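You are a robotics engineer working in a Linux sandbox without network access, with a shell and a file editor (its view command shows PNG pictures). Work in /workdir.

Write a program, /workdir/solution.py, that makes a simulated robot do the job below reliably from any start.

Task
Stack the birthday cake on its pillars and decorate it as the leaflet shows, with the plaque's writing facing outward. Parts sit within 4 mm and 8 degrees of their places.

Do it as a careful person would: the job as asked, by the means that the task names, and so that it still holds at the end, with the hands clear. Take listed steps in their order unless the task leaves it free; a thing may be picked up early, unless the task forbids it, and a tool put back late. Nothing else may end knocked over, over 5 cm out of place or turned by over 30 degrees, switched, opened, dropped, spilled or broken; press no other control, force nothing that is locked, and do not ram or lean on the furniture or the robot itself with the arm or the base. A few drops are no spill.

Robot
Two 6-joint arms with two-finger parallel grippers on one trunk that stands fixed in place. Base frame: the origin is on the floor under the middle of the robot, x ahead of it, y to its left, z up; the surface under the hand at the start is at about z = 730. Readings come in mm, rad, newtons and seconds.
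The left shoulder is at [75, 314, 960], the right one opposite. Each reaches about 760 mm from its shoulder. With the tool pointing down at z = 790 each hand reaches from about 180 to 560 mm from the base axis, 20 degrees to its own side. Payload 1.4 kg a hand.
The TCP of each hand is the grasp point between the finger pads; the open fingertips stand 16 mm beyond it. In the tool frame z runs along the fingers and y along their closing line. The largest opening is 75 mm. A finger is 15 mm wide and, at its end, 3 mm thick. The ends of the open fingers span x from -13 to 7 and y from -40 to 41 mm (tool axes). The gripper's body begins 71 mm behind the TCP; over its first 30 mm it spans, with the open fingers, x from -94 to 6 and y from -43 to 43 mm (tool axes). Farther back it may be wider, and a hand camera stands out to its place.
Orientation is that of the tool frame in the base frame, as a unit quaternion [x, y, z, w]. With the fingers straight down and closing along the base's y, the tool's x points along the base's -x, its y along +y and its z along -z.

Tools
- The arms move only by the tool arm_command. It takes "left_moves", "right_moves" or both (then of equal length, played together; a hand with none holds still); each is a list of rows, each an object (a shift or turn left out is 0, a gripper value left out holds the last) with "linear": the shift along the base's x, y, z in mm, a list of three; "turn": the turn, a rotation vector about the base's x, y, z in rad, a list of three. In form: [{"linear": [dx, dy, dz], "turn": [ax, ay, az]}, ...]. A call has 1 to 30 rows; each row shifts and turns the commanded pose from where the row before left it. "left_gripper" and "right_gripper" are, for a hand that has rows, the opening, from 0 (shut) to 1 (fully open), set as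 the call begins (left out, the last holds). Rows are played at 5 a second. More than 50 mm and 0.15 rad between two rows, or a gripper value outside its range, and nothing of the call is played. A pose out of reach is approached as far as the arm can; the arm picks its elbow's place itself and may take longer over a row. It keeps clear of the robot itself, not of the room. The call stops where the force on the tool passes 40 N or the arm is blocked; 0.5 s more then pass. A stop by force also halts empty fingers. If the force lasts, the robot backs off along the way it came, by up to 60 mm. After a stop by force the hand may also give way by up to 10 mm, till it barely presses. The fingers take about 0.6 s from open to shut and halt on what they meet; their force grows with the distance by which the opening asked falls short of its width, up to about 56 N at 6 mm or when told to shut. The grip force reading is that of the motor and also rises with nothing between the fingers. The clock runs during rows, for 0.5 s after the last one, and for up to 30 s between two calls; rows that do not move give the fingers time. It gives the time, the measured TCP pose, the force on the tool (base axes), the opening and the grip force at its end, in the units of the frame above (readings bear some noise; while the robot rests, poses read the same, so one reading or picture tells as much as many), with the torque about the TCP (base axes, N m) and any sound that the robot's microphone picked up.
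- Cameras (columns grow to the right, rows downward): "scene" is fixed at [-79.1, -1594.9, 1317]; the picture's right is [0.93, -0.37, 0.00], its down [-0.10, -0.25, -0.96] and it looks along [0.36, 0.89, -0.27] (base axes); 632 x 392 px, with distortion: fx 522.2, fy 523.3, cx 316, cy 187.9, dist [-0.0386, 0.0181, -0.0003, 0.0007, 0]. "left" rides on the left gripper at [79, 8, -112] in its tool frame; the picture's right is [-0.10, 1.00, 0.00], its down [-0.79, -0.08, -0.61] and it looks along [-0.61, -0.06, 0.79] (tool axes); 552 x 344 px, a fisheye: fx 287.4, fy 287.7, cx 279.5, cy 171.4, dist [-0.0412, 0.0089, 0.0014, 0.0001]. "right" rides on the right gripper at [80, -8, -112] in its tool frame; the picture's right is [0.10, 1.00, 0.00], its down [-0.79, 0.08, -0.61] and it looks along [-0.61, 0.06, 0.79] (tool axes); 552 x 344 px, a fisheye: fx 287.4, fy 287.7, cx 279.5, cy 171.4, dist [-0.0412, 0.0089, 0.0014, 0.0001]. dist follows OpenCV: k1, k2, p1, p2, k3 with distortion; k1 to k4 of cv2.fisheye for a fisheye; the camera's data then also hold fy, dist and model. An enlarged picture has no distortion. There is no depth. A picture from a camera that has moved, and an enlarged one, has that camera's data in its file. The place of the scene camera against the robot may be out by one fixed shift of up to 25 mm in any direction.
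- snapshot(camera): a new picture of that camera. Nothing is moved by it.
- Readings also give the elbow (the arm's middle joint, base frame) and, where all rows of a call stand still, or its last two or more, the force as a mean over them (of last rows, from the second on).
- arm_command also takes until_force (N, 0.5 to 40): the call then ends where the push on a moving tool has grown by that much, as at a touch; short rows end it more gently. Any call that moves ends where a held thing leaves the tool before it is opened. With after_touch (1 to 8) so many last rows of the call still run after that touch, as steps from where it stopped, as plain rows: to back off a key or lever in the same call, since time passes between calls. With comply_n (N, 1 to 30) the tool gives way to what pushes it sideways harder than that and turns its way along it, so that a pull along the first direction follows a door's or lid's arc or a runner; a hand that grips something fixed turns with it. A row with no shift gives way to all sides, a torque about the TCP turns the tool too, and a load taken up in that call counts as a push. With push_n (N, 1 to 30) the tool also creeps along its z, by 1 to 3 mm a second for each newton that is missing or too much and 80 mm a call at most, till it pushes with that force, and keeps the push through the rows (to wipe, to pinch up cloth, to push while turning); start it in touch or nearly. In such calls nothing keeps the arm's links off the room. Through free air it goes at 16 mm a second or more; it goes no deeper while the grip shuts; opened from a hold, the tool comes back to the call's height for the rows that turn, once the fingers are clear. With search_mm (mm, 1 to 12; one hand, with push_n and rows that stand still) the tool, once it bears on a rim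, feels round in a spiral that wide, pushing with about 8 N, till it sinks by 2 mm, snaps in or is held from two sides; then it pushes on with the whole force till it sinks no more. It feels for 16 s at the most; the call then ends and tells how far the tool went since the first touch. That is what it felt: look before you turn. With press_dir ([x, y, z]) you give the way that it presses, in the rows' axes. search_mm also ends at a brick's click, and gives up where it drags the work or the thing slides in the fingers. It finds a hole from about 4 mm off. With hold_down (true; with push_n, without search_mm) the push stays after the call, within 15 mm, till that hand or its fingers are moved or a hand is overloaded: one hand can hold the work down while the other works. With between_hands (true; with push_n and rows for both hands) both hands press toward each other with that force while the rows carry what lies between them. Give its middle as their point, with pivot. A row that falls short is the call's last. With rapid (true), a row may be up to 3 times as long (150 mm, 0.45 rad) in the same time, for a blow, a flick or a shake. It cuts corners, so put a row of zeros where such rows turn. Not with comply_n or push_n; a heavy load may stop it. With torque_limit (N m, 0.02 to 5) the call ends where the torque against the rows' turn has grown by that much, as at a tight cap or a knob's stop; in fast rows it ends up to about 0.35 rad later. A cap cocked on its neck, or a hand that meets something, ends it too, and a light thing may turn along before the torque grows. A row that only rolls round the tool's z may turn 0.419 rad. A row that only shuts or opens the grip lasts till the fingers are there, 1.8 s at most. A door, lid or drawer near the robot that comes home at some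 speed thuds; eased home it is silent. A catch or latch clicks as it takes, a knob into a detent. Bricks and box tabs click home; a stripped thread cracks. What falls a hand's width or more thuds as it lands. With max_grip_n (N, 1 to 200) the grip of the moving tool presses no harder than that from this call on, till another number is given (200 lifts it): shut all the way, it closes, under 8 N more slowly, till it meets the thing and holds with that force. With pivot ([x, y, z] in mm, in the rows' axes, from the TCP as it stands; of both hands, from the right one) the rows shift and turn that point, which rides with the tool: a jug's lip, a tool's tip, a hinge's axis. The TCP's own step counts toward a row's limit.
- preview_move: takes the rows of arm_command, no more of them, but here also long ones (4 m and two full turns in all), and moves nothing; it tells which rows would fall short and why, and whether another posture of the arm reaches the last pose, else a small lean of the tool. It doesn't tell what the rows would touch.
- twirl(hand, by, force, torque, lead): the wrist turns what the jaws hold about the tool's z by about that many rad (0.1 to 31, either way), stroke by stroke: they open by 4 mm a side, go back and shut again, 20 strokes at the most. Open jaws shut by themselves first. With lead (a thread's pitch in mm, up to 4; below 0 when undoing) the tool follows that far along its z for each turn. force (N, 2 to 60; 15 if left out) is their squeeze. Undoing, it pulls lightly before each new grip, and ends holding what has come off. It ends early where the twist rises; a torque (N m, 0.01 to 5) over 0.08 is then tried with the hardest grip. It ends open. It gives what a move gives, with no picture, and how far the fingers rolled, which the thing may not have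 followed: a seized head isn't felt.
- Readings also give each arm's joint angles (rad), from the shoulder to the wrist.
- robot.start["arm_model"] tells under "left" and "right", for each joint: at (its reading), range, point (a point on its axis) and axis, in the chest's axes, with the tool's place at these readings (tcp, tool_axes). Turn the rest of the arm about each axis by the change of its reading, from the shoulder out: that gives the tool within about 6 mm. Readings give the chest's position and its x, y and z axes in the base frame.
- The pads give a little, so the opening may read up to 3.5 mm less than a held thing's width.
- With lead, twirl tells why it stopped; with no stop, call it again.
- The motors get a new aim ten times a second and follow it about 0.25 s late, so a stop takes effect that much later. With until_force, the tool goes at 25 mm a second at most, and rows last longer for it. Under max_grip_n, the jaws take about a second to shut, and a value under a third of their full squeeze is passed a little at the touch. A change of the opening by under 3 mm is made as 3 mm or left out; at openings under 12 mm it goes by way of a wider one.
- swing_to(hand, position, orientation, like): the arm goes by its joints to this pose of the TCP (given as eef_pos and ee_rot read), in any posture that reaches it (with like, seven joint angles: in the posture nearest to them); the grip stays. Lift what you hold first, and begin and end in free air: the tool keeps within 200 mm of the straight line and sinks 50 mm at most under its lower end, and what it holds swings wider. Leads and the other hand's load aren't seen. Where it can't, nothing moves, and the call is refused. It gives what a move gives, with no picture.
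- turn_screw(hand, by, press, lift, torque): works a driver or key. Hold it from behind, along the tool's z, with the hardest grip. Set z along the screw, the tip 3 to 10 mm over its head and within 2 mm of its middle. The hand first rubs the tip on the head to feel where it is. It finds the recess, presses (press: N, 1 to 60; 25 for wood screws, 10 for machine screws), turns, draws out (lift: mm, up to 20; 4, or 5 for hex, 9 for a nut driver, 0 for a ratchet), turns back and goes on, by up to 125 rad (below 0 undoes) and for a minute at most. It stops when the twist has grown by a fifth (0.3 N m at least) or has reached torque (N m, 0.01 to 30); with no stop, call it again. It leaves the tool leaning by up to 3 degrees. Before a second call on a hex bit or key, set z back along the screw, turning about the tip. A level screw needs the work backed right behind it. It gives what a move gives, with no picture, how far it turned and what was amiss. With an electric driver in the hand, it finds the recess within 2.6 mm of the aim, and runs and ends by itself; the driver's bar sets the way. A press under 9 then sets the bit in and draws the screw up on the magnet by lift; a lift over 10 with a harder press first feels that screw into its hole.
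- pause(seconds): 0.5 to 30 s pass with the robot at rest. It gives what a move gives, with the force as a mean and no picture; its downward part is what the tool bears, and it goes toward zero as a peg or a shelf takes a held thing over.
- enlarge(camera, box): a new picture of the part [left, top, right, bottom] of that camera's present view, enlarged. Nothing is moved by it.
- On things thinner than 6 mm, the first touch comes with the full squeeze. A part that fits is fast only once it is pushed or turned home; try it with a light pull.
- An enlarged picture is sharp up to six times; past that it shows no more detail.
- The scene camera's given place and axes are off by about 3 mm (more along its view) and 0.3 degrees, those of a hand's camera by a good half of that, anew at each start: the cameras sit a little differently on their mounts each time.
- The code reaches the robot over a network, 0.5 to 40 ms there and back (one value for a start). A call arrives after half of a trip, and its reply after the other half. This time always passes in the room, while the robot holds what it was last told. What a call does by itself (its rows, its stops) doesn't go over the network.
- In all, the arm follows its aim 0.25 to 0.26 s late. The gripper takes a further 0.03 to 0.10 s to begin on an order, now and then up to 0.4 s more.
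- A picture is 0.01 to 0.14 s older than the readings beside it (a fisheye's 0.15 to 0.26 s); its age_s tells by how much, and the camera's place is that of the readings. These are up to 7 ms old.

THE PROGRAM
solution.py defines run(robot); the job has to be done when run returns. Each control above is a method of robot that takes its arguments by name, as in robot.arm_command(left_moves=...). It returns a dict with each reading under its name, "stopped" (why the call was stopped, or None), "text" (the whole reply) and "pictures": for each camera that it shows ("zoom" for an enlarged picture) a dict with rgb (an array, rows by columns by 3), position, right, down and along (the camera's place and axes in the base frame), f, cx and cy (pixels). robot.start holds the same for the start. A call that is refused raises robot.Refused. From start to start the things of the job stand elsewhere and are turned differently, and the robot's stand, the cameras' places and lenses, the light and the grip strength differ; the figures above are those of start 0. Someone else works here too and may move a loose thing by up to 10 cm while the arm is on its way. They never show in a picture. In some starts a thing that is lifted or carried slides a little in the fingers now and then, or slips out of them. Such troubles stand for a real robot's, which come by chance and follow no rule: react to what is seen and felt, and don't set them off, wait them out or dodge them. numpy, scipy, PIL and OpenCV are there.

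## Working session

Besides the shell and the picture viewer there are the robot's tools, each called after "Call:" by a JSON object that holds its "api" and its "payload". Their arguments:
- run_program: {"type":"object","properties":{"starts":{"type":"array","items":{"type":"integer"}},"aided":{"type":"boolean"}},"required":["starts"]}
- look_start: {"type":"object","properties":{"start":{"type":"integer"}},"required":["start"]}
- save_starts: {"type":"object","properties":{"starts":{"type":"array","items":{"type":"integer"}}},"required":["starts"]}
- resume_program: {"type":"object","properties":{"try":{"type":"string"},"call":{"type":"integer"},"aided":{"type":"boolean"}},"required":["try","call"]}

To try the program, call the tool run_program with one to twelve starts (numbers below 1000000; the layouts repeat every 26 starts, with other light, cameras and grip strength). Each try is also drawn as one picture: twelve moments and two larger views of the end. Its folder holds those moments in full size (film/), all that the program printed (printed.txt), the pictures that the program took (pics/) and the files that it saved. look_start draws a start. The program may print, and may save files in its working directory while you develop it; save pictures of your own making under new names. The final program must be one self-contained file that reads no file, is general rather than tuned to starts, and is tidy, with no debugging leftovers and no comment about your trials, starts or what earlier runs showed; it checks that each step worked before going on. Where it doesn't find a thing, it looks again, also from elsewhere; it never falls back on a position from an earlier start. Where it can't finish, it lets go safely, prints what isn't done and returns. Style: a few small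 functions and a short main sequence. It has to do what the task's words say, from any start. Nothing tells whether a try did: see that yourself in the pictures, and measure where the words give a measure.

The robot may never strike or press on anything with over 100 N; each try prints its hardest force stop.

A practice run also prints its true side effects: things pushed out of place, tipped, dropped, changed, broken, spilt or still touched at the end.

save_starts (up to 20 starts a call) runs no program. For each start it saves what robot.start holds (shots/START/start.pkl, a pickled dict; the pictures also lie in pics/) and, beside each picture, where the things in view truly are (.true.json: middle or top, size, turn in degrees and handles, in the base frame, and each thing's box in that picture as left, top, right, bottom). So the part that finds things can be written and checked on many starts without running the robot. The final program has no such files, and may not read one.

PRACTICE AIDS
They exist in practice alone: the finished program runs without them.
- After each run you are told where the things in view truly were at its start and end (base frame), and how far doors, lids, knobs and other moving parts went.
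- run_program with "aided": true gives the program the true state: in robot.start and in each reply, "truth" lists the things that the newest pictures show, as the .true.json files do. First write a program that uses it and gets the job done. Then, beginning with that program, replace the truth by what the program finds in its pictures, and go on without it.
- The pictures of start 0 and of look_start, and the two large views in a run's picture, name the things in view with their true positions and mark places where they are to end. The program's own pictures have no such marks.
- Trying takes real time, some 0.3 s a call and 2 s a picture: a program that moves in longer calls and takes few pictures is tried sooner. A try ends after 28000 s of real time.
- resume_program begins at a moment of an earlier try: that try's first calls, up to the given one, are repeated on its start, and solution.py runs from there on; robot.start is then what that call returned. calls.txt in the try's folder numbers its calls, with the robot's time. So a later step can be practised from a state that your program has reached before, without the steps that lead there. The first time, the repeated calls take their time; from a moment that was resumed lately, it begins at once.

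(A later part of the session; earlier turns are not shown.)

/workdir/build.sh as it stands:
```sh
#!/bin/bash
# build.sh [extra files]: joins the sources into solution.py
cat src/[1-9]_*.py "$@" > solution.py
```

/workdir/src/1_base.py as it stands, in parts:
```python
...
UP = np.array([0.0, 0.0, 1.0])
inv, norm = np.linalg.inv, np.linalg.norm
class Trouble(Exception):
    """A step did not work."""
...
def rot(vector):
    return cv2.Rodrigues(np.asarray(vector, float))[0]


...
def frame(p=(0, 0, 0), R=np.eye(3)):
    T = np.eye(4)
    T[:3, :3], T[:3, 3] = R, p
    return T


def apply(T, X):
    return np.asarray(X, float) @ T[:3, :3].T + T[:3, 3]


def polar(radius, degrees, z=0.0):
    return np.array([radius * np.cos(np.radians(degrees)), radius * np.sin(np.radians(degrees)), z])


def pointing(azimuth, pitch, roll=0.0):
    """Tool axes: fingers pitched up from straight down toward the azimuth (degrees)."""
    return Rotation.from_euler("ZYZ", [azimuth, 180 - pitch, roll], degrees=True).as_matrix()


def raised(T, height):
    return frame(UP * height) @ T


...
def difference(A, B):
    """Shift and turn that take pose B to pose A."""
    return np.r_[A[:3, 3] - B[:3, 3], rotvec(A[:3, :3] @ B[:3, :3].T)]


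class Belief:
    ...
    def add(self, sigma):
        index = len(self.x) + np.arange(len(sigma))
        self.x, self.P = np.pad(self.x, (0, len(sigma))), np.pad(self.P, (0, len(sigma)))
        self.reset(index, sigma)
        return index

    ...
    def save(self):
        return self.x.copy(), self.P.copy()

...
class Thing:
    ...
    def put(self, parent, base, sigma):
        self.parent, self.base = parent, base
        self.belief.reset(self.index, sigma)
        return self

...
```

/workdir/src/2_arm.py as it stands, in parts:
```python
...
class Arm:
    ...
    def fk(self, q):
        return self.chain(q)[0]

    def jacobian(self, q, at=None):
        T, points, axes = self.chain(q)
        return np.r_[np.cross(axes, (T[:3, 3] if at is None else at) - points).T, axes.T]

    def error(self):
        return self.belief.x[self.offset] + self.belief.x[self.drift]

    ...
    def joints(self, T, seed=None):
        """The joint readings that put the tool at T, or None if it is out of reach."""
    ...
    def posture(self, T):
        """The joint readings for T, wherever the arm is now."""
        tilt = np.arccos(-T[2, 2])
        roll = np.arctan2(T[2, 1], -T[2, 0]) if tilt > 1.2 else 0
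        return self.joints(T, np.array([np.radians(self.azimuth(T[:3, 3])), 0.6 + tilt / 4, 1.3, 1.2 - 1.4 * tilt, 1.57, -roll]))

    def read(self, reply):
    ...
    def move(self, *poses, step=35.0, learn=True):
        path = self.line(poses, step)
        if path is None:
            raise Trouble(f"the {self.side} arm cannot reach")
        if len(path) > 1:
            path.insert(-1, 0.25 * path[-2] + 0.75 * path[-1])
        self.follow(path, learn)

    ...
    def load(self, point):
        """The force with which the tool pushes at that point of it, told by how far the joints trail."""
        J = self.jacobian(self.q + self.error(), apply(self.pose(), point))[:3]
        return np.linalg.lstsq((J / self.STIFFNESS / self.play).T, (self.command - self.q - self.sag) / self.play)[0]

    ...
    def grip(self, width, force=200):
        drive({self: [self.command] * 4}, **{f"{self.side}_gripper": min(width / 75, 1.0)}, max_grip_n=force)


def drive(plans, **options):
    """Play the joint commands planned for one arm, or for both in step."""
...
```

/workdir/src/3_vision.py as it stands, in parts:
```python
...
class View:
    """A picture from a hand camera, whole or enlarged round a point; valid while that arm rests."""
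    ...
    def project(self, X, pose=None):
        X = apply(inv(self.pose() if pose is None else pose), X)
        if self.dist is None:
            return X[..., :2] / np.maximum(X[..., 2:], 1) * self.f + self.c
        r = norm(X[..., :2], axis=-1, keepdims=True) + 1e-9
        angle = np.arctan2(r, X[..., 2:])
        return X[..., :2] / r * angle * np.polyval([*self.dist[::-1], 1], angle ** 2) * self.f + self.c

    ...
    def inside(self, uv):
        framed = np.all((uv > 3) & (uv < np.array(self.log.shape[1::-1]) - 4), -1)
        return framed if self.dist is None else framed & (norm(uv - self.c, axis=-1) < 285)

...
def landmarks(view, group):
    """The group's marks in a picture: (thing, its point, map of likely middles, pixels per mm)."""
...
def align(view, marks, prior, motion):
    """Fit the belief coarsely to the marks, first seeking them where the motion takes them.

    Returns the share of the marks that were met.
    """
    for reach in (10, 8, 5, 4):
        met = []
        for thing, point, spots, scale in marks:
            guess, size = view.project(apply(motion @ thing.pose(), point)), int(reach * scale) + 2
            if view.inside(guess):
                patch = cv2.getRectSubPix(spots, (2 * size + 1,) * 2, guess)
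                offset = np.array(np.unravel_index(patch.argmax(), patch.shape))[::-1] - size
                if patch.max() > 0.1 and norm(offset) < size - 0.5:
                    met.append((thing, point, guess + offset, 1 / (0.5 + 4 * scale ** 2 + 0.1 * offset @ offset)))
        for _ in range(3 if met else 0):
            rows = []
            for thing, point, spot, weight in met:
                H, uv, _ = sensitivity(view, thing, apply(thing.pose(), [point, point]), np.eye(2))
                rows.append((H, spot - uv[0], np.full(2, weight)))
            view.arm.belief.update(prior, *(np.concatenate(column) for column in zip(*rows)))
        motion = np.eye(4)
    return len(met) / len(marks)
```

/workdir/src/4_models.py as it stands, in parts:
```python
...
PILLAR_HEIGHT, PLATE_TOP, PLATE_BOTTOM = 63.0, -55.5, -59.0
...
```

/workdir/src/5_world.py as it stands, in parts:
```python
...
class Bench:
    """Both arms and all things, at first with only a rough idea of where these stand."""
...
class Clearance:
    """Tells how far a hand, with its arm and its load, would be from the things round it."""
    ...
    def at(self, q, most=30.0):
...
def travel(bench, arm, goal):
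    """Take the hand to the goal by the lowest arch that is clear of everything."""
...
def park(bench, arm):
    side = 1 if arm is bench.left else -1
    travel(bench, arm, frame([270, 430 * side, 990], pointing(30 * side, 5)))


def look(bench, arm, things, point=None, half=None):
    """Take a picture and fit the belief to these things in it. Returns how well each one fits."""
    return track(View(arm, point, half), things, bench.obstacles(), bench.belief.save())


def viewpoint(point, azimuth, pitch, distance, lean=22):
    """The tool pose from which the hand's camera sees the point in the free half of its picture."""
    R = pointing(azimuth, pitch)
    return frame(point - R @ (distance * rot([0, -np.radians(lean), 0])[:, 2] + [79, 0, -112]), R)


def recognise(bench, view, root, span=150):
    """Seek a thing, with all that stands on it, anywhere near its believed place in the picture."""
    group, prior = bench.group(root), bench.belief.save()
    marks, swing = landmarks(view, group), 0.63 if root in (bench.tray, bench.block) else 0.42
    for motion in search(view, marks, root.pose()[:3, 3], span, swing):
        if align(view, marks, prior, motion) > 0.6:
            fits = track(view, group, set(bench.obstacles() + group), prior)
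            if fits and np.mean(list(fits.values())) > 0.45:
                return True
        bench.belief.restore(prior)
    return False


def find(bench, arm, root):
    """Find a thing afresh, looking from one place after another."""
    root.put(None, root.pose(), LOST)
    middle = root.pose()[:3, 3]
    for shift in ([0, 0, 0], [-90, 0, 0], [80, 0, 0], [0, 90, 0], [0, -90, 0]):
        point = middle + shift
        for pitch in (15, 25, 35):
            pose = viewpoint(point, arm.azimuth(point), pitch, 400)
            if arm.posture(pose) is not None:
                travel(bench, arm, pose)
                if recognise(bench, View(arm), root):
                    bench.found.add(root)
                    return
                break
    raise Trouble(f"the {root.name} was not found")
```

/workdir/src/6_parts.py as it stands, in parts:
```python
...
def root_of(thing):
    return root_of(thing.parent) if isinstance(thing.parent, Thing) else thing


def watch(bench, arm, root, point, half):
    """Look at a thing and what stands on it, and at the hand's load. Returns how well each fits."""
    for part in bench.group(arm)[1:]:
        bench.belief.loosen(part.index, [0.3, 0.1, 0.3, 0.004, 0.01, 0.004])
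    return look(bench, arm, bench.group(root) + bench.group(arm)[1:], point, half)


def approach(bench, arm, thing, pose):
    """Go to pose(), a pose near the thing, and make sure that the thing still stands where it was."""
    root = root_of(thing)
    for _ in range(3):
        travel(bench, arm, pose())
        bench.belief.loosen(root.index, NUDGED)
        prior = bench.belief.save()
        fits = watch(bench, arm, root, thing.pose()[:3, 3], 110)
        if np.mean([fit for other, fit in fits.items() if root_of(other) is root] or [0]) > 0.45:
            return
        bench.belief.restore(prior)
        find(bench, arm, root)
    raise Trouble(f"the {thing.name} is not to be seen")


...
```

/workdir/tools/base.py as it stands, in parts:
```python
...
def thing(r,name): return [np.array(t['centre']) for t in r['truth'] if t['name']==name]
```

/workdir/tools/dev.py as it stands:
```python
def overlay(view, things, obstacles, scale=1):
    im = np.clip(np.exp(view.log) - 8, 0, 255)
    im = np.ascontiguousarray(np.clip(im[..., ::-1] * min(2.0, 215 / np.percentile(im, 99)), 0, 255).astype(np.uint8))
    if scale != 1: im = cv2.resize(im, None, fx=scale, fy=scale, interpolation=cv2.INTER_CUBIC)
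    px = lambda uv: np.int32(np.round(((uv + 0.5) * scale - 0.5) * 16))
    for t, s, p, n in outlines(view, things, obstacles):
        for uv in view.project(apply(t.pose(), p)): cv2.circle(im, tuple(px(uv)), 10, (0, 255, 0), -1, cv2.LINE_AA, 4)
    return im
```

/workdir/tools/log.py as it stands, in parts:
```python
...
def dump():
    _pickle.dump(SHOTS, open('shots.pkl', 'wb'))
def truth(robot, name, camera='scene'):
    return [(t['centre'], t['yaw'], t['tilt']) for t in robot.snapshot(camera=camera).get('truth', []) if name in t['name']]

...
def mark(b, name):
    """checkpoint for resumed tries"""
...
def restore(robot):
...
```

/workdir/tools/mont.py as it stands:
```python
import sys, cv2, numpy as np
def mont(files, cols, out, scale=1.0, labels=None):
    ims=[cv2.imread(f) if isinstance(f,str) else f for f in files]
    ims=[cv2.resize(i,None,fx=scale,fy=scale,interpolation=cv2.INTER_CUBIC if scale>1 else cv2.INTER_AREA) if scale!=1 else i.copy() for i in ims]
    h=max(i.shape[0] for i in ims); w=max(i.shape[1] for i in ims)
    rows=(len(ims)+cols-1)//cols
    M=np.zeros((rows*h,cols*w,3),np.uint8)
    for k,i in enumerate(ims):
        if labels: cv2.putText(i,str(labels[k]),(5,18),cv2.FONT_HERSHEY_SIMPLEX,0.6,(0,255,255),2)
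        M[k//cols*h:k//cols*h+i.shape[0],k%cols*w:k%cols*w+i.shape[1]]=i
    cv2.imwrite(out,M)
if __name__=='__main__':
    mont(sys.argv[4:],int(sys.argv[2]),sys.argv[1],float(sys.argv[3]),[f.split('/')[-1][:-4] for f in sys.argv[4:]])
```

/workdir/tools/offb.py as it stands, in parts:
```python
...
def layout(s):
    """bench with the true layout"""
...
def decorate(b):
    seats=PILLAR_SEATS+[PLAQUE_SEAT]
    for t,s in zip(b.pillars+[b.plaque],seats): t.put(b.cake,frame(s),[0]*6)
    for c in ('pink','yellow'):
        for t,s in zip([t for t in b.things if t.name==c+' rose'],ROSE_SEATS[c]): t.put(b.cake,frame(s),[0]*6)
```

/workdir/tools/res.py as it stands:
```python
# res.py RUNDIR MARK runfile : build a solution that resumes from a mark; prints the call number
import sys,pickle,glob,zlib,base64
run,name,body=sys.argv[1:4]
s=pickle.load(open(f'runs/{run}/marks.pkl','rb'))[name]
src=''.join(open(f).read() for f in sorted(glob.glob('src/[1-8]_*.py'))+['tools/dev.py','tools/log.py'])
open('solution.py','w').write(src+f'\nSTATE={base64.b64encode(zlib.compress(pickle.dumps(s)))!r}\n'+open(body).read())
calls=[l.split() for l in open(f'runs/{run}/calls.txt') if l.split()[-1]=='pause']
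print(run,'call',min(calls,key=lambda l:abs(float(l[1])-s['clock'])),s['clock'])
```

```bash
cd /workdir
cat > /tmp/cradle.py <<'E'


def haul(holds, motions):
    """holds: arm -> (tool pose, contact point on the tool, force). The motions move all those poses in turn."""
    plans = {}
    for arm, (T, point, force) in holds.items():
        q, plans[arm] = arm.q, []
        way = getattr(arm, 'way', np.zeros(6))
        for k, M in enumerate(motions):
            last, q = q, arm.joints(M @ T, q)
            if q is None:
                raise Trouble(f"the {arm.side} arm cannot reach")
            way = np.clip(way + (q - last) / 0.005, -1, 1)
            J = arm.jacobian(q + arm.error(), apply(M @ T, point))[:3]
            lead = arm.sag + 0.85 * way * arm.play + J.T @ force / arm.STIFFNESS
            share = min(1, (k + 1) / 4)
            plans[arm].append(q + share * lead + (1 - share) * (arm.command - arm.q))
        arm.way = way
        plans[arm] += plans[arm][-1:] * 2
    drive(plans)

def shifts(a, b, step=6):
    return [frame(p) for p in np.linspace(a, b, max(4, int(norm(np.subtract(a, b)) / step)) + 1)[1:]]

def lag(a):
    return difference(a.fk(a.command), a.fk(a.q))[:3]

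def bearing(v):
    return np.degrees(np.arctan2(v[1], v[0]))

def pull_tier(bench, goal):
    arm, tier, point = bench.right, bench.tier, np.array([5, 0, 1.])
    arm.grip(70)
    def pose(gap, pitch):
        c = tier.pose()[:3, 3]; away = bearing(c - goal); R = pointing(away, pitch)
        return frame(c + polar(np.sqrt(61.5 ** 2 - 35 ** 2) + gap, away, -3) - R @ point, R)
    pitch = next(p for p in range(15, 50, 5) if (q := arm.posture(raised(pose(10, p), 30))) is not None and q[2] > 0.7)
    approach(bench, arm, tier, lambda: raised(pose(10, pitch), 30))
    arm.move(pose(8, pitch), step=8)
    look(bench, arm, [tier], apply(tier.pose(), -10 * UP), 90)
    print('pitch', pitch, 'err', difference(arm.pose(), pose(0, pitch))[:3], truth(arm.robot, 'small', 'right'))
    for _ in range(6):
        way = (goal - tier.pose()[:3, 3]) * [1, 1, 0]
        if norm(way) < 10: break
        u = way / norm(way); T = pose(0, pitch); start = arm.pose()
        force = 3.5 * (u - UP * np.tan(np.radians(pitch)))
        off = (start[:3, 3] - T[:3, 3])
        haul({arm: (T, point, force)}, shifts(off, 0 * off, 2) + shifts(0 * u, u * min(norm(way), 60), 5))
        moved = (arm.pose()[:3, 3] - T[:3, 3])
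        bench.stand.put(None, frame(moved * [1, 1, 0]) @ bench.stand.pose(), [4, 4, 0.3, 0, 0, 0.06])
        fits = look(bench, arm, [tier], apply(tier.pose(), -10 * UP), 90)
        print('pulled', moved, 'lag', lag(arm), 'load', arm.load(point), [float(round(v,2)) for v in fits.values()], tier.pose()[:3, 3], round(bearing(tier.pose()[:3, 0])), truth(arm.robot, 'small', 'right'))
    arm.move(frame(polar(10, bearing(-u), 5)) @ arm.pose(), step=5)
    arm.move(raised(arm.pose(), 40), step=10)

def cradle_poses(bench, bearing, pitch=55, lean=22, forward=15, width=66, wr=0):
    R = pointing(bearing + 180, pitch)
    cl, cr = np.array([-18.7, 0, 1]), np.array([5, 0, 0.])
    left = frame(polar(np.sqrt(84 ** 2 - width ** 2 / 4), bearing, PLATE_BOTTOM) - R @ cl, R)
    R = Rotation.from_euler("ZYX", [bearing, -lean, 180 - forward], degrees=True).as_matrix()
    right = frame(polar(84, bearing + 180, PLATE_BOTTOM) - R @ cr, R)
    return {bench.left: (left, cl), bench.right: (right, cr)}
E
cat > /tmp/run1.py <<'E'
def run(robot):
  try:
    bench=Bench(robot); L,R=bench.left,bench.right; tier=bench.tier
    park(bench,R); find(bench,L,bench.tray); find(bench,L,bench.cake)
    for az_,p_,d_ in ((-20,40,300),(-45,45,260)):
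        travel(bench,L,viewpoint(bench.cake.pose()[:3,3],az_,p_,d_)); look(bench,L,[bench.cake])
    park(bench,L)
    find(bench,R,bench.cake); find(bench,R,bench.stand); find(bench,R,bench.block)
    print('block',bench.block.pose()[:3,3],'tier',tier.pose()[:3,3],truth(robot,'small','right'))
    pull_tier(bench,np.array([430,-245,844.]))
    B=140; G=cradle_poses(bench,B)
    pose=lambda a,gap,h=0: frame(tier.pose()[:3,3]+polar(gap,B if a is L else B+180,h))@G[a][0]
    L.grip(66); R.grip(0)
    for a in (R,L):
        print(a.side,a.posture(pose(a,0)),Clearance(bench,a,but=[tier]).at(a.posture(pose(a,0))))
        travel(bench,a,pose(a,20,90)); print(look(bench,a,[tier,bench.cake]).values())
        a.move(pose(a,20,35),step=15); print(look(bench,a,[tier,bench.cake]).values())
        a.move(pose(a,15,0),step=8); print(look(bench,a,[tier],apply(tier.pose(),-40*UP),100).values())
        a.move(pose(a,5,0),step=5); print(look(bench,a,[tier],apply(tier.pose(),-40*UP),100).values())
        d=difference(a.pose(),pose(a,0)); print(d[:3],np.degrees(d[3:]))
    print('tier',tier.pose()[:3,3],truth(robot,'small','right'))
    mark(bench,'pre')
  finally: dump()
E
./build.sh tools/dev.py tools/log.py /tmp/cradle.py /tmp/run1.py; python3 -c "import solution"
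```

```text
(no output)
```

Call:
{"api": "run_program", "payload": {"starts": [38,29], "aided": true}}

```text
start 38: the program crashed; ended at 61 s after 32 calls; force stops 0; side effects: none; picture: runs/030_start38/film.png
truly, at the start (base frame, mm): large cake tier middle [630.0, -40.0, 775.0], turned -94.0 degrees; small cake tier middle [558.0, -297.0, 807.0], turned -93.0 degrees; pink sugar rose middle [507.0, 382.0, 760.0], turned -101.0 degrees; yellow sugar rose middle [497.0, 331.0, 760.0], turned -101.0 degrees; pink sugar rose middle [487.0, 280.0, 760.0], turned -101.0 degrees; yellow sugar rose middle [477.0, 229.0, 760.0], turned -101.0 degrees; yellow sugar rose middle [468.0, 178.0, 760.0], turned -101.0 degrees; pink sugar rose middle [557.0, 372.0, 760.0], turned -101.0 degrees; yellow sugar rose middle [547.0, 321.0, 760.0], turned -101.0 degrees; pink sugar rose middle [537.0, 270.0, 760.0], turned -101.0 degrees; gold crown middle [527.0, 219.0, 765.0], turned -101.0 degrees; blue candle middle [518.0, 168.0, 782.0], turned -101.0 degrees; blue candle middle [607.0, 363.0, 782.0], turned -101.0 degrees; blue candle middle [597.0, 311.0, 782.0], turned -101.0 degrees; blue candle middle [587.0, 260.0, 782.0], turned -101.0 degrees; blue candle middle [577.0, 209.0, 782.0], turned -101.0 degrees
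truly, at the end (base frame, mm): large cake tier middle [630.0, -40.0, 775.0], turned -94.0 degrees; small cake tier middle [558.0, -297.0, 807.0], turned -93.0 degrees; pink sugar rose middle [507.0, 382.0, 760.0], turned -101.0 degrees; yellow sugar rose middle [497.0, 331.0, 760.0], turned -101.0 degrees; pink sugar rose middle [487.0, 280.0, 760.0], turned -101.0 degrees; yellow sugar rose middle [477.0, 229.0, 760.0], turned -101.0 degrees; yellow sugar rose middle [468.0, 178.0, 760.0], turned -101.0 degrees; pink sugar rose middle [557.0, 372.0, 760.0], turned -101.0 degrees; yellow sugar rose middle [547.0, 321.0, 760.0], turned -101.0 degrees; pink sugar rose middle [537.0, 270.0, 760.0], turned -101.0 degrees; gold crown middle [527.0, 219.0, 765.0], turned -101.0 degrees; blue candle middle [518.0, 168.0, 782.0], turned -101.0 degrees; blue candle middle [607.0, 363.0, 782.0], turned -101.0 degrees; blue candle middle [597.0, 311.0, 782.0], turned -101.0 degrees; blue candle middle [587.0, 260.0, 782.0], turned -101.0 degrees; blue candle middle [577.0, 209.0, 782.0], turned -101.0 degrees
block [ 466.8 -479.6  779.1] tier [ 553.5 -285.3  844. ] [([558.0, -297.0, 807.0], -93.0, 0)]
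Traceback (most recent call last):
  File "solution.py", line 1067, in run
    pull_tier(bench,np.array([430,-245,844.]))
    ~~~~~~~~~^^^^^^^^^^^^^^^^^^^^^^^^^^^^^^^^^
  File "solution.py", line 1033, in pull_tier
    approach(bench, arm, tier, lambda: raised(pose(10, pitch), 30))
    ~~~~~~~~^^^^^^^^^^^^^^^^^^^^^^^^^^^^^^^^^^^^^^^^^^^^^^^^^^^^^^^
  File "solution.py", line 827, in approach
    raise Trouble(f"the {thing.name} is not to be seen")
<run_path>.Trouble: the small tier is not to be seen

start 29: the program crashed; ended at 71 s after 41 calls; force stops 0; side effects: none; picture: runs/030_start29/film.png
truly, at the start (base frame, mm): large cake tier middle [610.0, -39.0, 775.0], turned -87.0 degrees; small cake tier middle [564.0, -293.0, 807.0], turned -94.0 degrees; pink sugar rose middle [510.0, 382.0, 760.0], turned -91.0 degrees; yellow sugar rose middle [509.0, 330.0, 760.0], turned -91.0 degrees; pink sugar rose middle [507.0, 278.0, 760.0], turned -91.0 degrees; yellow sugar rose middle [506.0, 226.0, 760.0], turned -91.0 degrees; yellow sugar rose middle [505.0, 174.0, 760.0], turned -91.0 degrees; pink sugar rose middle [561.0, 380.0, 760.0], turned -91.0 degrees; yellow sugar rose middle [559.0, 328.0, 760.0], turned -91.0 degrees; pink sugar rose middle [558.0, 276.0, 760.0], turned -91.0 degrees; gold crown middle [557.0, 224.0, 765.0], turned -91.0 degrees; blue candle middle [556.0, 172.0, 782.0], turned -91.0 degrees; blue candle middle [612.0, 379.0, 782.0], turned -91.0 degrees; blue candle middle [610.0, 327.0, 782.0], turned -91.0 degrees; blue candle middle [609.0, 275.0, 782.0], turned -91.0 degrees; blue candle middle [608.0, 223.0, 782.0], turned -91.0 degrees
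truly, at the end (base frame, mm): large cake tier middle [610.0, -39.0, 775.0], turned -87.0 degrees; small cake tier middle [434.0, -247.0, 807.0], turned -90.0 degrees; pink sugar rose middle [510.0, 382.0, 760.0], turned -91.0 degrees; yellow sugar rose middle [509.0, 330.0, 760.0], turned -91.0 degrees; pink sugar rose middle [507.0, 278.0, 760.0], turned -91.0 degrees; yellow sugar rose middle [506.0, 226.0, 760.0], turned -91.0 degrees; yellow sugar rose middle [505.0, 174.0, 760.0], turned -91.0 degrees; pink sugar rose middle [561.0, 380.0, 760.0], turned -91.0 degrees; yellow sugar rose middle [559.0, 328.0, 760.0], turned -91.0 degrees; pink sugar rose middle [558.0, 276.0, 760.0], turned -91.0 degrees; gold crown middle [557.0, 224.0, 765.0], turned -91.0 degrees; blue candle middle [556.0, 172.0, 782.0], turned -91.0 degrees; blue candle middle [612.0, 379.0, 782.0], turned -91.0 degrees; blue candle middle [610.0, 327.0, 782.0], turned -91.0 degrees; blue candle middle [609.0, 275.0, 782.0], turned -91.0 degrees; blue candle middle [608.0, 223.0, 782.0], turned -91.0 degrees
block [ 389.3 -439.2  779.1] tier [ 571.9 -295.2  843.9] [([564.0, -293.0, 807.0], -94.0, 0)]
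pitch 30 err [ 6.6 -4.  -0.8] [([564.0, -293.0, 807.0], -94.0, 0)]
pulled [-56.8  15.4  -6.8] lag [-29.6   9.4  -6.1] load [-4.9  1.4  2.3] [0.67] [ 520.6 -272.9  843.9] -2 [([511.0, -275.0, 805.0], -94.0, 1)]
pulled [-53.   15.3  -2.3] lag [-35.9   7.9 -11.3] load [-4.8  1.6  1.3] [0.66] [ 471.5 -256.6  843.9] -2 [([464.0, -258.0, 805.0], -93.0, 2)]
pulled [-34.8   8.7   0.9] lag [-39.    6.6 -13.9] load [-5.1  1.6  0.9] [0.68] [ 441.5 -247.   843.8] -1 [([435.0, -248.0, 805.0], -92.0, 2)]
pulled [-4.1 -1.   2.8] lag [-39.7   5.3 -14.9] load [-5.2  1.3  0.6] [0.68] [ 439.  -247.   843.8] 1 [([433.0, -247.0, 805.0], -90.0, 2)]
right [-0.2  1.3  0.6  1.4  1.2  0.6] 13.934605635966347
Traceback (most recent call last):
  File "solution.py", line 1073, in run
    travel(bench,a,pose(a,20,90)); print(look(bench,a,[tier,bench.cake]).values())
    ~~~~~~^^^^^^^^^^^^^^^^^^^^^^^
  File "solution.py", line 740, in travel
    raise Trouble(f"the {arm.side} arm cannot reach")
<run_path>.Trouble: the right arm cannot reach
```

```bash
cd /workdir; ls runs/030_start38 runs/030_start29; python3 tools/mont.py view/m1.png 3 0.9 runs/030_start38/ov_00[4-9].jpg runs/030_start29/ov_00[7-9].jpg
```

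```text
runs/030_start29:
calls.txt
film
film.png
ov_000.jpg
ov_001.jpg
ov_002.jpg
ov_003.jpg
ov_004.jpg
ov_005.jpg
ov_006.jpg
ov_007.jpg
ov_008.jpg
ov_009.jpg
ov_010.jpg
ov_011.jpg
ov_012.jpg
pics
printed.txt
shots.pkl
solution.py

runs/030_start38:
calls.txt
film
film.png
ov_000.jpg
ov_001.jpg
ov_002.jpg
ov_003.jpg
ov_004.jpg
ov_005.jpg
ov_006.jpg
ov_007.jpg
ov_008.jpg
ov_009.jpg
ov_010.jpg
ov_011.jpg
ov_012.jpg
pics
printed.txt
shots.pkl
solution.py
```

View /workdir/view/m1.png

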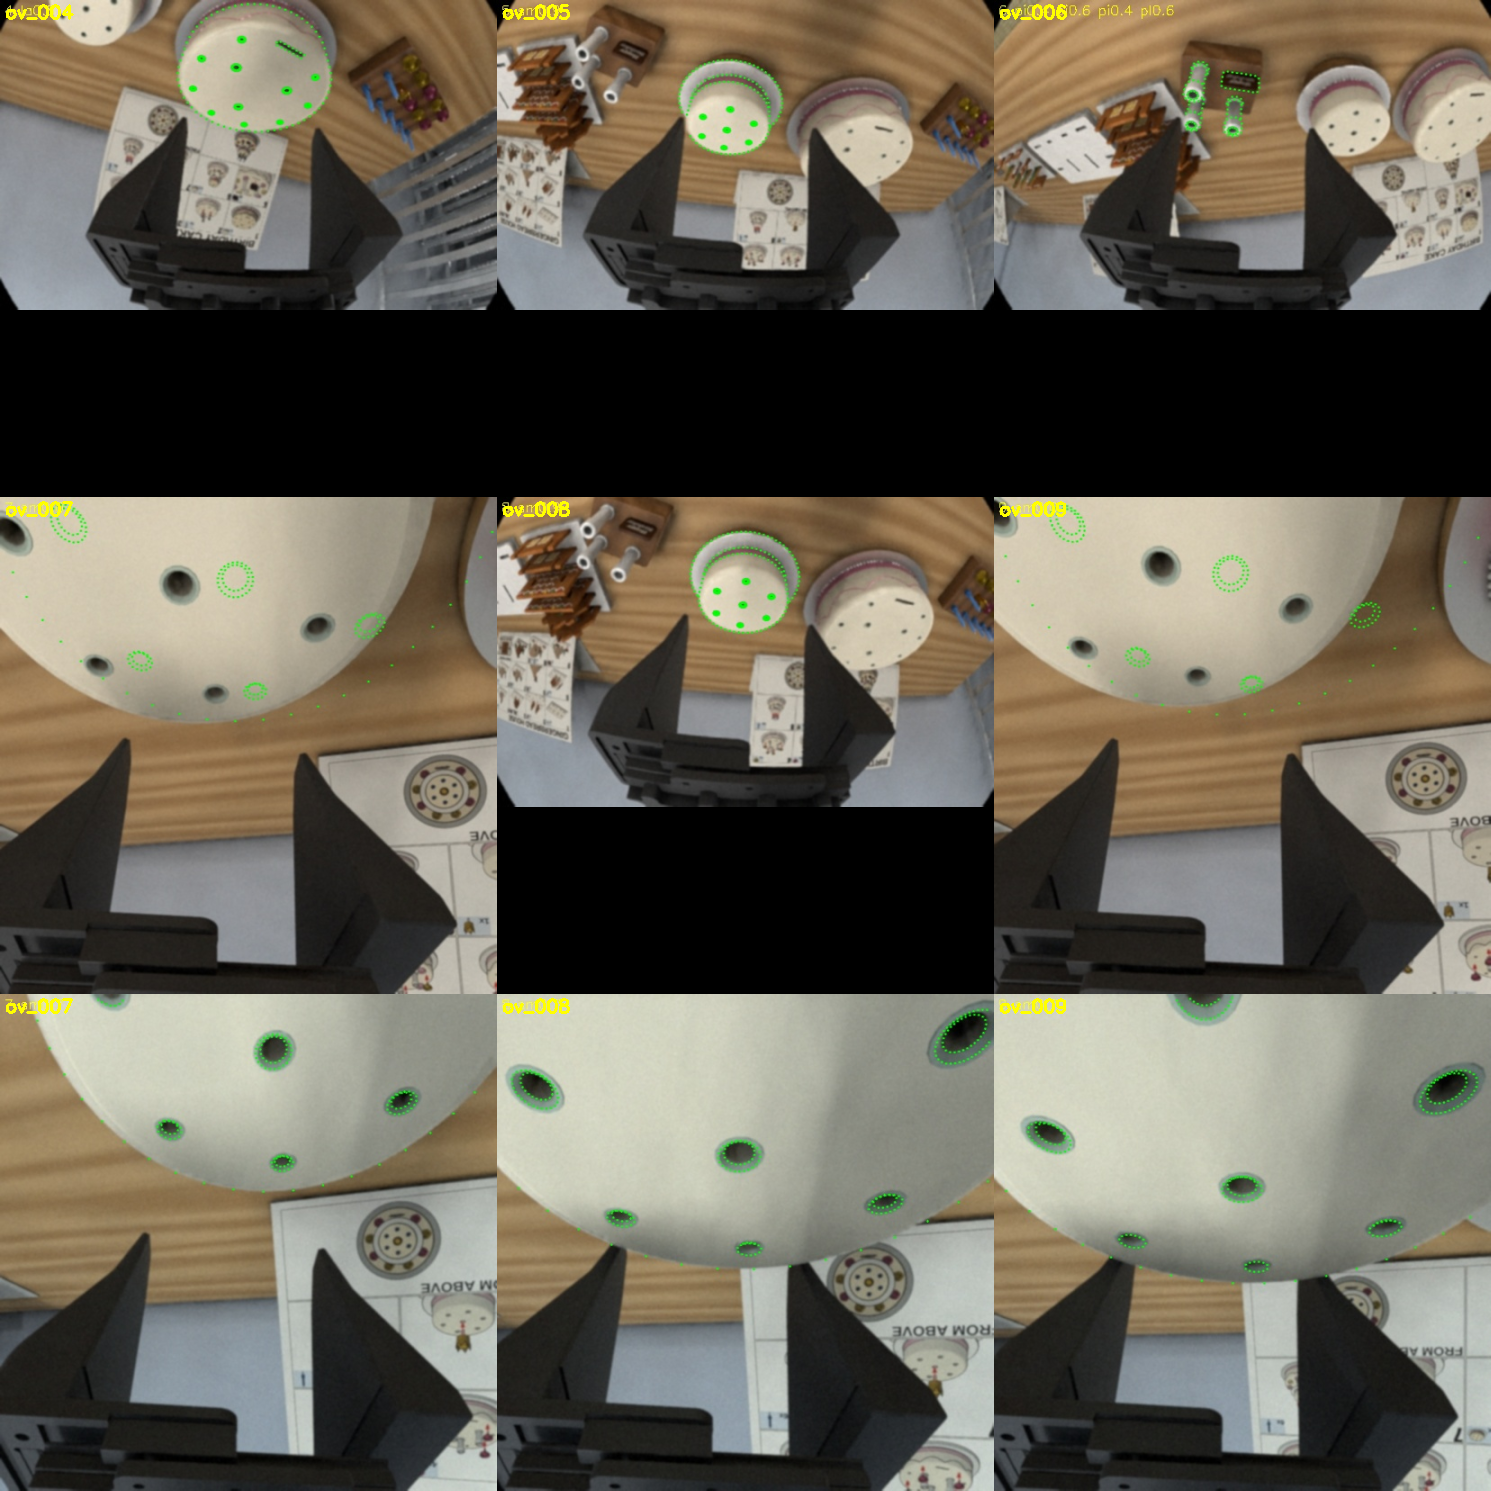

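```bash
cd /workdir; cat > /tmp/r3.py <<'E'
exec(open('tools/offb.py').read()); exec(open('/tmp/cradle.py').read())
b=layout(12); decorate(b); L,R=b.left,b.right
L.q=L.posture(frame([270,430,990],pointing(30,5))); R.q=R.posture(frame([270,-430,990],pointing(-30,5)))
b.found.add(b.block)
for cx,cy,dx in ((410,-35,0),(410,-35,-20),(430,-35,-20),(410,15,0)):
  b.cake.put(None,frame([cx,cy,820]),[0]*6); b.stand.put(None,frame([cx+dx,cy-220,785]),[0]*6)
  b.block.put(None,frame([cx+dx+20,cy-220-150,779]),[0]*6)
  print('cake',cx,cy,dx)
  for B in (125,135,145):
    row=[]
    for a,opts in ((L,[dict(pitch=50),dict(pitch=55)]),(R,[dict(lean=l,forward=f) for l,f in ((20,15),(20,25),(15,30),(10,30))])):
      for o in opts:
        G=cradle_poses(b,B,**o)[a][0]; room=Clearance(b,a,66 if a is L else 0,but=[b.tier])
        r=[]
        for T in (frame(b.tier.pose()[:3,3]),frame(b.tier.pose()[:3,3]+UP*70),frame([cx,cy,942],rot(UP*0.2)),frame([cx,cy,970],rot(-UP*0.2))):
            q=a.posture(T@G); r.append('    --     ' if q is None else '%.1f,%4.1f/%2.0f'%(q[2],q[3],room.at(q)))
        print(' ',B,a.side,o,' | '.join(r))
E
python3 /tmp/r3.py
```

```text
cake 410 -35 0
  125 left {'pitch': 50} 1.7,-0.3/-25 | 1.6,-0.1/ 7 | 2.4,-0.3/ 7 | 2.2, 0.0/19
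  125 left {'pitch': 55} 1.7,-0.4/-26 | 1.7,-0.2/ 3 | 2.5,-0.4/ 7 | 2.3,-0.1/18
  125 right {'lean': 20, 'forward': 15} 1.4, 0.9/ 0 | 1.3, 1.1/30 | 1.2, 1.1/21 | 1.7, 0.8/30
  125 right {'lean': 20, 'forward': 25} 1.6, 0.7/-1 | 1.5, 0.9/30 | 1.4, 0.8/27 | 1.9, 0.5/30
  125 right {'lean': 15, 'forward': 30} 1.8, 0.5/ 1 | 1.7, 0.7/30 | 1.6, 0.6/30 | 2.0, 0.4/30
  125 right {'lean': 10, 'forward': 30} 1.8, 0.4/ 0 | 1.8, 0.6/30 | 1.7, 0.6/30 | 2.0, 0.4/30
  135 left {'pitch': 50} 1.6,-0.2/-19 | 1.6,-0.0/17 | 2.4,-0.2/ 3 | 2.3,-0.1/20
  135 left {'pitch': 55} 1.7,-0.4/-21 | 1.7,-0.2/16 | 2.5,-0.4/ 5 | 2.4,-0.2/20
  135 right {'lean': 20, 'forward': 15} 1.2, 1.1/ 3 | 1.1, 1.3/30 | 0.8, 1.3/21 | 1.4, 1.0/30
  135 right {'lean': 20, 'forward': 25} 1.4, 0.9/ 3 | 1.3, 1.1/30 | 1.2, 1.0/22 | 1.7, 0.7/30
  135 right {'lean': 15, 'forward': 30} 1.5, 0.7/ 3 | 1.5, 0.9/30 | 1.4, 0.8/23 | 1.8, 0.5/30
  135 right {'lean': 10, 'forward': 30} 1.6, 0.6/ 3 | 1.6, 0.8/30 | 1.4, 0.7/24 | 1.8, 0.5/30
  145 left {'pitch': 50} 1.5,-0.1/ 2 | 1.5, 0.1/23 | 2.3,-0.1/ 1 | 2.4,-0.1/17
  145 left {'pitch': 55} 1.6,-0.3/ 2 | 1.6,-0.1/24 | 2.4,-0.3/ 1 | 2.4,-0.3/16
  145 right {'lean': 20, 'forward': 15} 1.0, 1.2/13 | 0.8, 1.4/30 |     --      | 1.2, 1.1/30
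  145 right {'lean': 20, 'forward': 25} 1.1, 1.1/10 | 1.1, 1.3/30 | 0.8, 1.3/18 | 1.5, 0.8/30
  145 right {'lean': 15, 'forward': 30} 1.3, 0.9/11 | 1.3, 1.1/30 | 1.1, 1.0/19 | 1.6, 0.6/30
  145 right {'lean': 10, 'forward': 30} 1.5, 0.7/10 | 1.4, 0.9/30 | 1.2, 0.9/18 | 1.7, 0.6/30
cake 410 -35 -20
  125 left {'pitch': 50} 1.7,-0.3/-23 | 1.7,-0.1/15 | 2.4,-0.3/ 7 | 2.2, 0.0/19
  125 left {'pitch': 55} 1.8,-0.5/-24 | 1.8,-0.3/14 | 2.5,-0.4/ 7 | 2.3,-0.1/18
  125 right {'lean': 20, 'forward': 15} 1.5, 0.9/ 0 | 1.5, 1.1/30 | 1.2, 1.1/21 | 1.7, 0.8/30
  125 right {'lean': 20, 'forward': 25} 1.7, 0.7/-1 | 1.6, 0.9/30 | 1.4, 0.8/27 | 1.9, 0.5/30
  125 right {'lean': 15, 'forward': 30} 1.8, 0.5/ 1 | 1.8, 0.7/30 | 1.6, 0.6/30 | 2.0, 0.4/30
  125 right {'lean': 10, 'forward': 30} 1.9, 0.4/ 0 | 1.9, 0.6/30 | 1.7, 0.6/30 | 2.0, 0.4/30
  135 left {'pitch': 50} 1.7,-0.2/-8 | 1.6,-0.0/21 | 2.4,-0.2/ 3 | 2.3,-0.1/20
  135 left {'pitch': 55} 1.8,-0.4/-8 | 1.7,-0.2/20 | 2.5,-0.4/ 5 | 2.4,-0.2/20
  135 right {'lean': 20, 'forward': 15} 1.3, 1.0/ 3 | 1.3, 1.2/30 | 0.8, 1.3/21 | 1.4, 1.0/30
  135 right {'lean': 20, 'forward': 25} 1.5, 0.8/ 3 | 1.4, 1.0/30 | 1.2, 1.0/22 | 1.7, 0.7/30
  135 right {'lean': 15, 'forward': 30} 1.7, 0.6/ 3 | 1.6, 0.9/30 | 1.4, 0.8/23 | 1.8, 0.5/30
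  135 right {'lean': 10, 'forward': 30} 1.8, 0.5/ 3 | 1.7, 0.7/30 | 1.4, 0.7/24 | 1.8, 0.5/30
  145 left {'pitch': 50} 1.6,-0.1/13 | 1.5, 0.1/ 3 | 2.3,-0.1/ 1 | 2.4,-0.1/17
  145 left {'pitch': 55} 1.6,-0.3/11 | 1.6,-0.1/ 4 | 2.4,-0.3/ 1 | 2.4,-0.3/16
  145 right {'lean': 20, 'forward': 15} 1.1, 1.2/13 | 1.1, 1.3/30 |     --      | 1.2, 1.1/30
  145 right {'lean': 20, 'forward': 25} 1.3, 1.0/10 | 1.2, 1.2/30 | 0.8, 1.3/18 | 1.5, 0.8/30
  145 right {'lean': 15, 'forward': 30} 1.5, 0.8/11 | 1.4, 1.0/30 | 1.1, 1.0/19 | 1.6, 0.6/30
  145 right {'lean': 10, 'forward': 30} 1.6, 0.7/10 | 1.5, 0.9/30 | 1.2, 0.9/18 | 1.7, 0.6/30
cake 430 -35 -20
  125 left {'pitch': 50} 1.7,-0.3/-23 | 1.6,-0.1/15 | 2.4,-0.2/ 7 | 2.2, 0.0/19
  125 left {'pitch': 55} 1.7,-0.4/-24 | 1.7,-0.2/14 | 2.4,-0.4/ 7 | 2.2,-0.1/18
  125 right {'lean': 20, 'forward': 15} 1.4, 0.9/ 0 | 1.3, 1.1/30 | 1.0, 1.2/21 | 1.6, 0.9/30
  125 right {'lean': 20, 'forward': 25} 1.6, 0.7/-1 | 1.5, 0.9/30 | 1.3, 0.9/27 | 1.8, 0.6/30
  125 right {'lean': 15, 'forward': 30} 1.8, 0.5/ 1 | 1.7, 0.7/30 | 1.5, 0.7/30 | 1.9, 0.4/30
  125 right {'lean': 10, 'forward': 30} 1.8, 0.4/ 0 | 1.8, 0.6/30 | 1.5, 0.6/30 | 1.9, 0.4/30
  135 left {'pitch': 50} 1.6,-0.2/-8 | 1.6,-0.0/21 | 2.3,-0.2/ 3 | 2.3,-0.1/20
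  135 left {'pitch': 55} 1.7,-0.4/-8 | 1.7,-0.2/20 | 2.4,-0.4/ 5 | 2.3,-0.2/20
  135 right {'lean': 20, 'forward': 15} 1.2, 1.1/ 3 | 1.1, 1.3/30 |     --      | 1.3, 1.0/30
  135 right {'lean': 20, 'forward': 25} 1.4, 0.9/ 3 | 1.3, 1.1/30 | 1.0, 1.1/22 | 1.6, 0.7/30
  135 right {'lean': 15, 'forward': 30} 1.5, 0.7/ 3 | 1.5, 0.9/30 | 1.2, 0.9/23 | 1.7, 0.5/30
  135 right {'lean': 10, 'forward': 30} 1.6, 0.6/ 3 | 1.6, 0.8/30 | 1.3, 0.8/24 | 1.7, 0.5/30
  145 left {'pitch': 50} 1.5,-0.1/13 | 1.5, 0.1/23 | 2.3,-0.1/ 2 | 2.3,-0.1/17
  145 left {'pitch': 55} 1.6,-0.3/11 | 1.6,-0.1/24 | 2.4,-0.3/ 4 | 2.4,-0.3/16
  145 right {'lean': 20, 'forward': 15} 1.0, 1.2/13 | 0.8, 1.4/30 |     --      | 1.0, 1.2/30
  145 right {'lean': 20, 'forward': 25} 1.1, 1.1/10 | 1.1, 1.3/30 |     --      | 1.3, 0.9/30
  145 right {'lean': 15, 'forward': 30} 1.3, 0.9/11 | 1.3, 1.1/30 | 0.9, 1.1/19 | 1.5, 0.7/30
  145 right {'lean': 10, 'forward': 30} 1.5, 0.7/10 | 1.4, 0.9/30 | 1.0, 1.0/18 | 1.5, 0.7/30
cake 410 15 0
  125 left {'pitch': 50} 1.9,-0.4/-25 | 1.9,-0.2/ 7 | 2.5,-0.3/ 7 | 2.3, 0.1/19
  125 left {'pitch': 55} 2.0,-0.6/-26 | 2.0,-0.4/ 3 | 2.6,-0.4/ 7 | 2.4,-0.1/18
  125 right {'lean': 20, 'forward': 15} 1.5, 0.8/ 0 | 1.4, 1.0/30 | 1.1, 1.1/21 | 1.6, 0.8/30
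  125 right {'lean': 20, 'forward': 25} 1.7, 0.6/-1 | 1.6, 0.8/30 | 1.4, 0.8/27 | 1.9, 0.5/30
  125 right {'lean': 15, 'forward': 30} 1.9, 0.4/ 1 | 1.8, 0.6/30 | 1.6, 0.6/30 | 2.0, 0.4/30
  125 right {'lean': 10, 'forward': 30} 1.9, 0.3/ 0 | 1.9, 0.5/30 | 1.6, 0.5/30 | 1.9, 0.4/30
  135 left {'pitch': 50} 1.9,-0.4/-19 | 1.8,-0.1/17 | 2.5,-0.3/ 3 | 2.4,-0.0/20
  135 left {'pitch': 55} 1.9,-0.5/-21 | 1.9,-0.3/16 | 2.6,-0.4/ 5 | 2.5,-0.2/20
  135 right {'lean': 20, 'forward': 15} 1.3, 1.0/ 3 | 1.2, 1.2/30 | 0.6, 1.4/21 | 1.4, 0.9/30
  135 right {'lean': 20, 'forward': 25} 1.5, 0.8/ 3 | 1.4, 1.0/30 | 1.1, 1.0/22 | 1.7, 0.6/30
  135 right {'lean': 15, 'forward': 30} 1.7, 0.6/ 3 | 1.6, 0.8/30 | 1.3, 0.8/23 | 1.8, 0.5/30
  135 right {'lean': 10, 'forward': 30} 1.7, 0.5/ 3 | 1.7, 0.7/30 | 1.4, 0.7/24 | 1.8, 0.5/30
  145 left {'pitch': 50} 1.8,-0.3/ 2 | 1.8,-0.1/23 | 2.5,-0.2/ 1 | 2.5,-0.1/17
  145 left {'pitch': 55} 1.9,-0.4/ 2 | 1.8,-0.2/24 | 2.6,-0.4/ 1 | 2.6,-0.3/16
  145 right {'lean': 20, 'forward': 15} 1.1, 1.2/13 | 1.0, 1.3/30 |     --      | 1.1, 1.1/30
  145 right {'lean': 20, 'forward': 25} 1.3, 1.0/10 | 1.2, 1.2/30 | 0.6, 1.3/18 | 1.4, 0.8/30
  145 right {'lean': 15, 'forward': 30} 1.4, 0.8/11 | 1.4, 0.9/30 | 1.0, 1.0/19 | 1.6, 0.6/30
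  145 right {'lean': 10, 'forward': 30} 1.6, 0.6/10 | 1.5, 0.8/30 | 1.1, 0.9/18 | 1.6, 0.6/30
```

```bash
cd /workdir; python3 - <<'E'
p='src/3_vision.py'; s=open(p).read()
s=s.replace("""    for reach in (10, 8, 5, 4):
        met = []
""","""    marks = [mark for mark in marks if view.inside(view.project(apply(motion @ mark[0].pose(), mark[1])))]
    for reach in (10, 8, 5, 4):
        met = []
""").replace("return len(met) / len(marks)","return len(met) / max(len(marks), 4)")
open(p,'w').write(s)
p='src/5_world.py'; s=open(p).read()
s=s.replace("""def recognise(bench, view, root, span=150):""","""def recognise(bench, view, root, span=150, swing=0.63):""").replace("""    marks, swing = landmarks(view, group), 0.63 if root in (bench.tray, bench.block) else 0.42
""","""    marks = landmarks(view, group)
""").replace("if recognise(bench, View(arm), root):","if recognise(bench, View(arm), root, 150, 0.63 if root in (bench.tray, bench.block) else 0.42):")
open(p,'w').write(s)
p='src/6_parts.py'; s=open(p).read()
s=s.replace("""        prior = bench.belief.save()
        fits = watch(bench, arm, root, thing.pose()[:3, 3], 110)
        if np.mean([fit for other, fit in fits.items() if root_of(other) is root] or [0]) > 0.45:
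            return
        bench.belief.restore(prior)
""","""        if recognise(bench, View(arm, thing.pose()[:3, 3], 110), root, 25, 0.07):
            return
""")
open(p,'w').write(s)
E
sed -i 's/pitch=55, lean=22, forward=15, width=66/pitch=55, lean=15, forward=30, width=60/; s/cl, cr = np.array(\[-18.7, 0, 1\]), np.array(\[5, 0, 0.\])/cl, cr = np.array([-16.8, 0, 4]), np.array([5, 0, 1.])/' /tmp/cradle.py
sed -i 's/np.array(\[430,-245,844.\])/np.array([402,-252,844.])/; s/L.grip(66)/L.grip(60)/' /tmp/run1.py
./build.sh tools/dev.py tools/log.py /tmp/cradle.py /tmp/run1.py; python3 -c "import solution"
```

```text
(no output)
```

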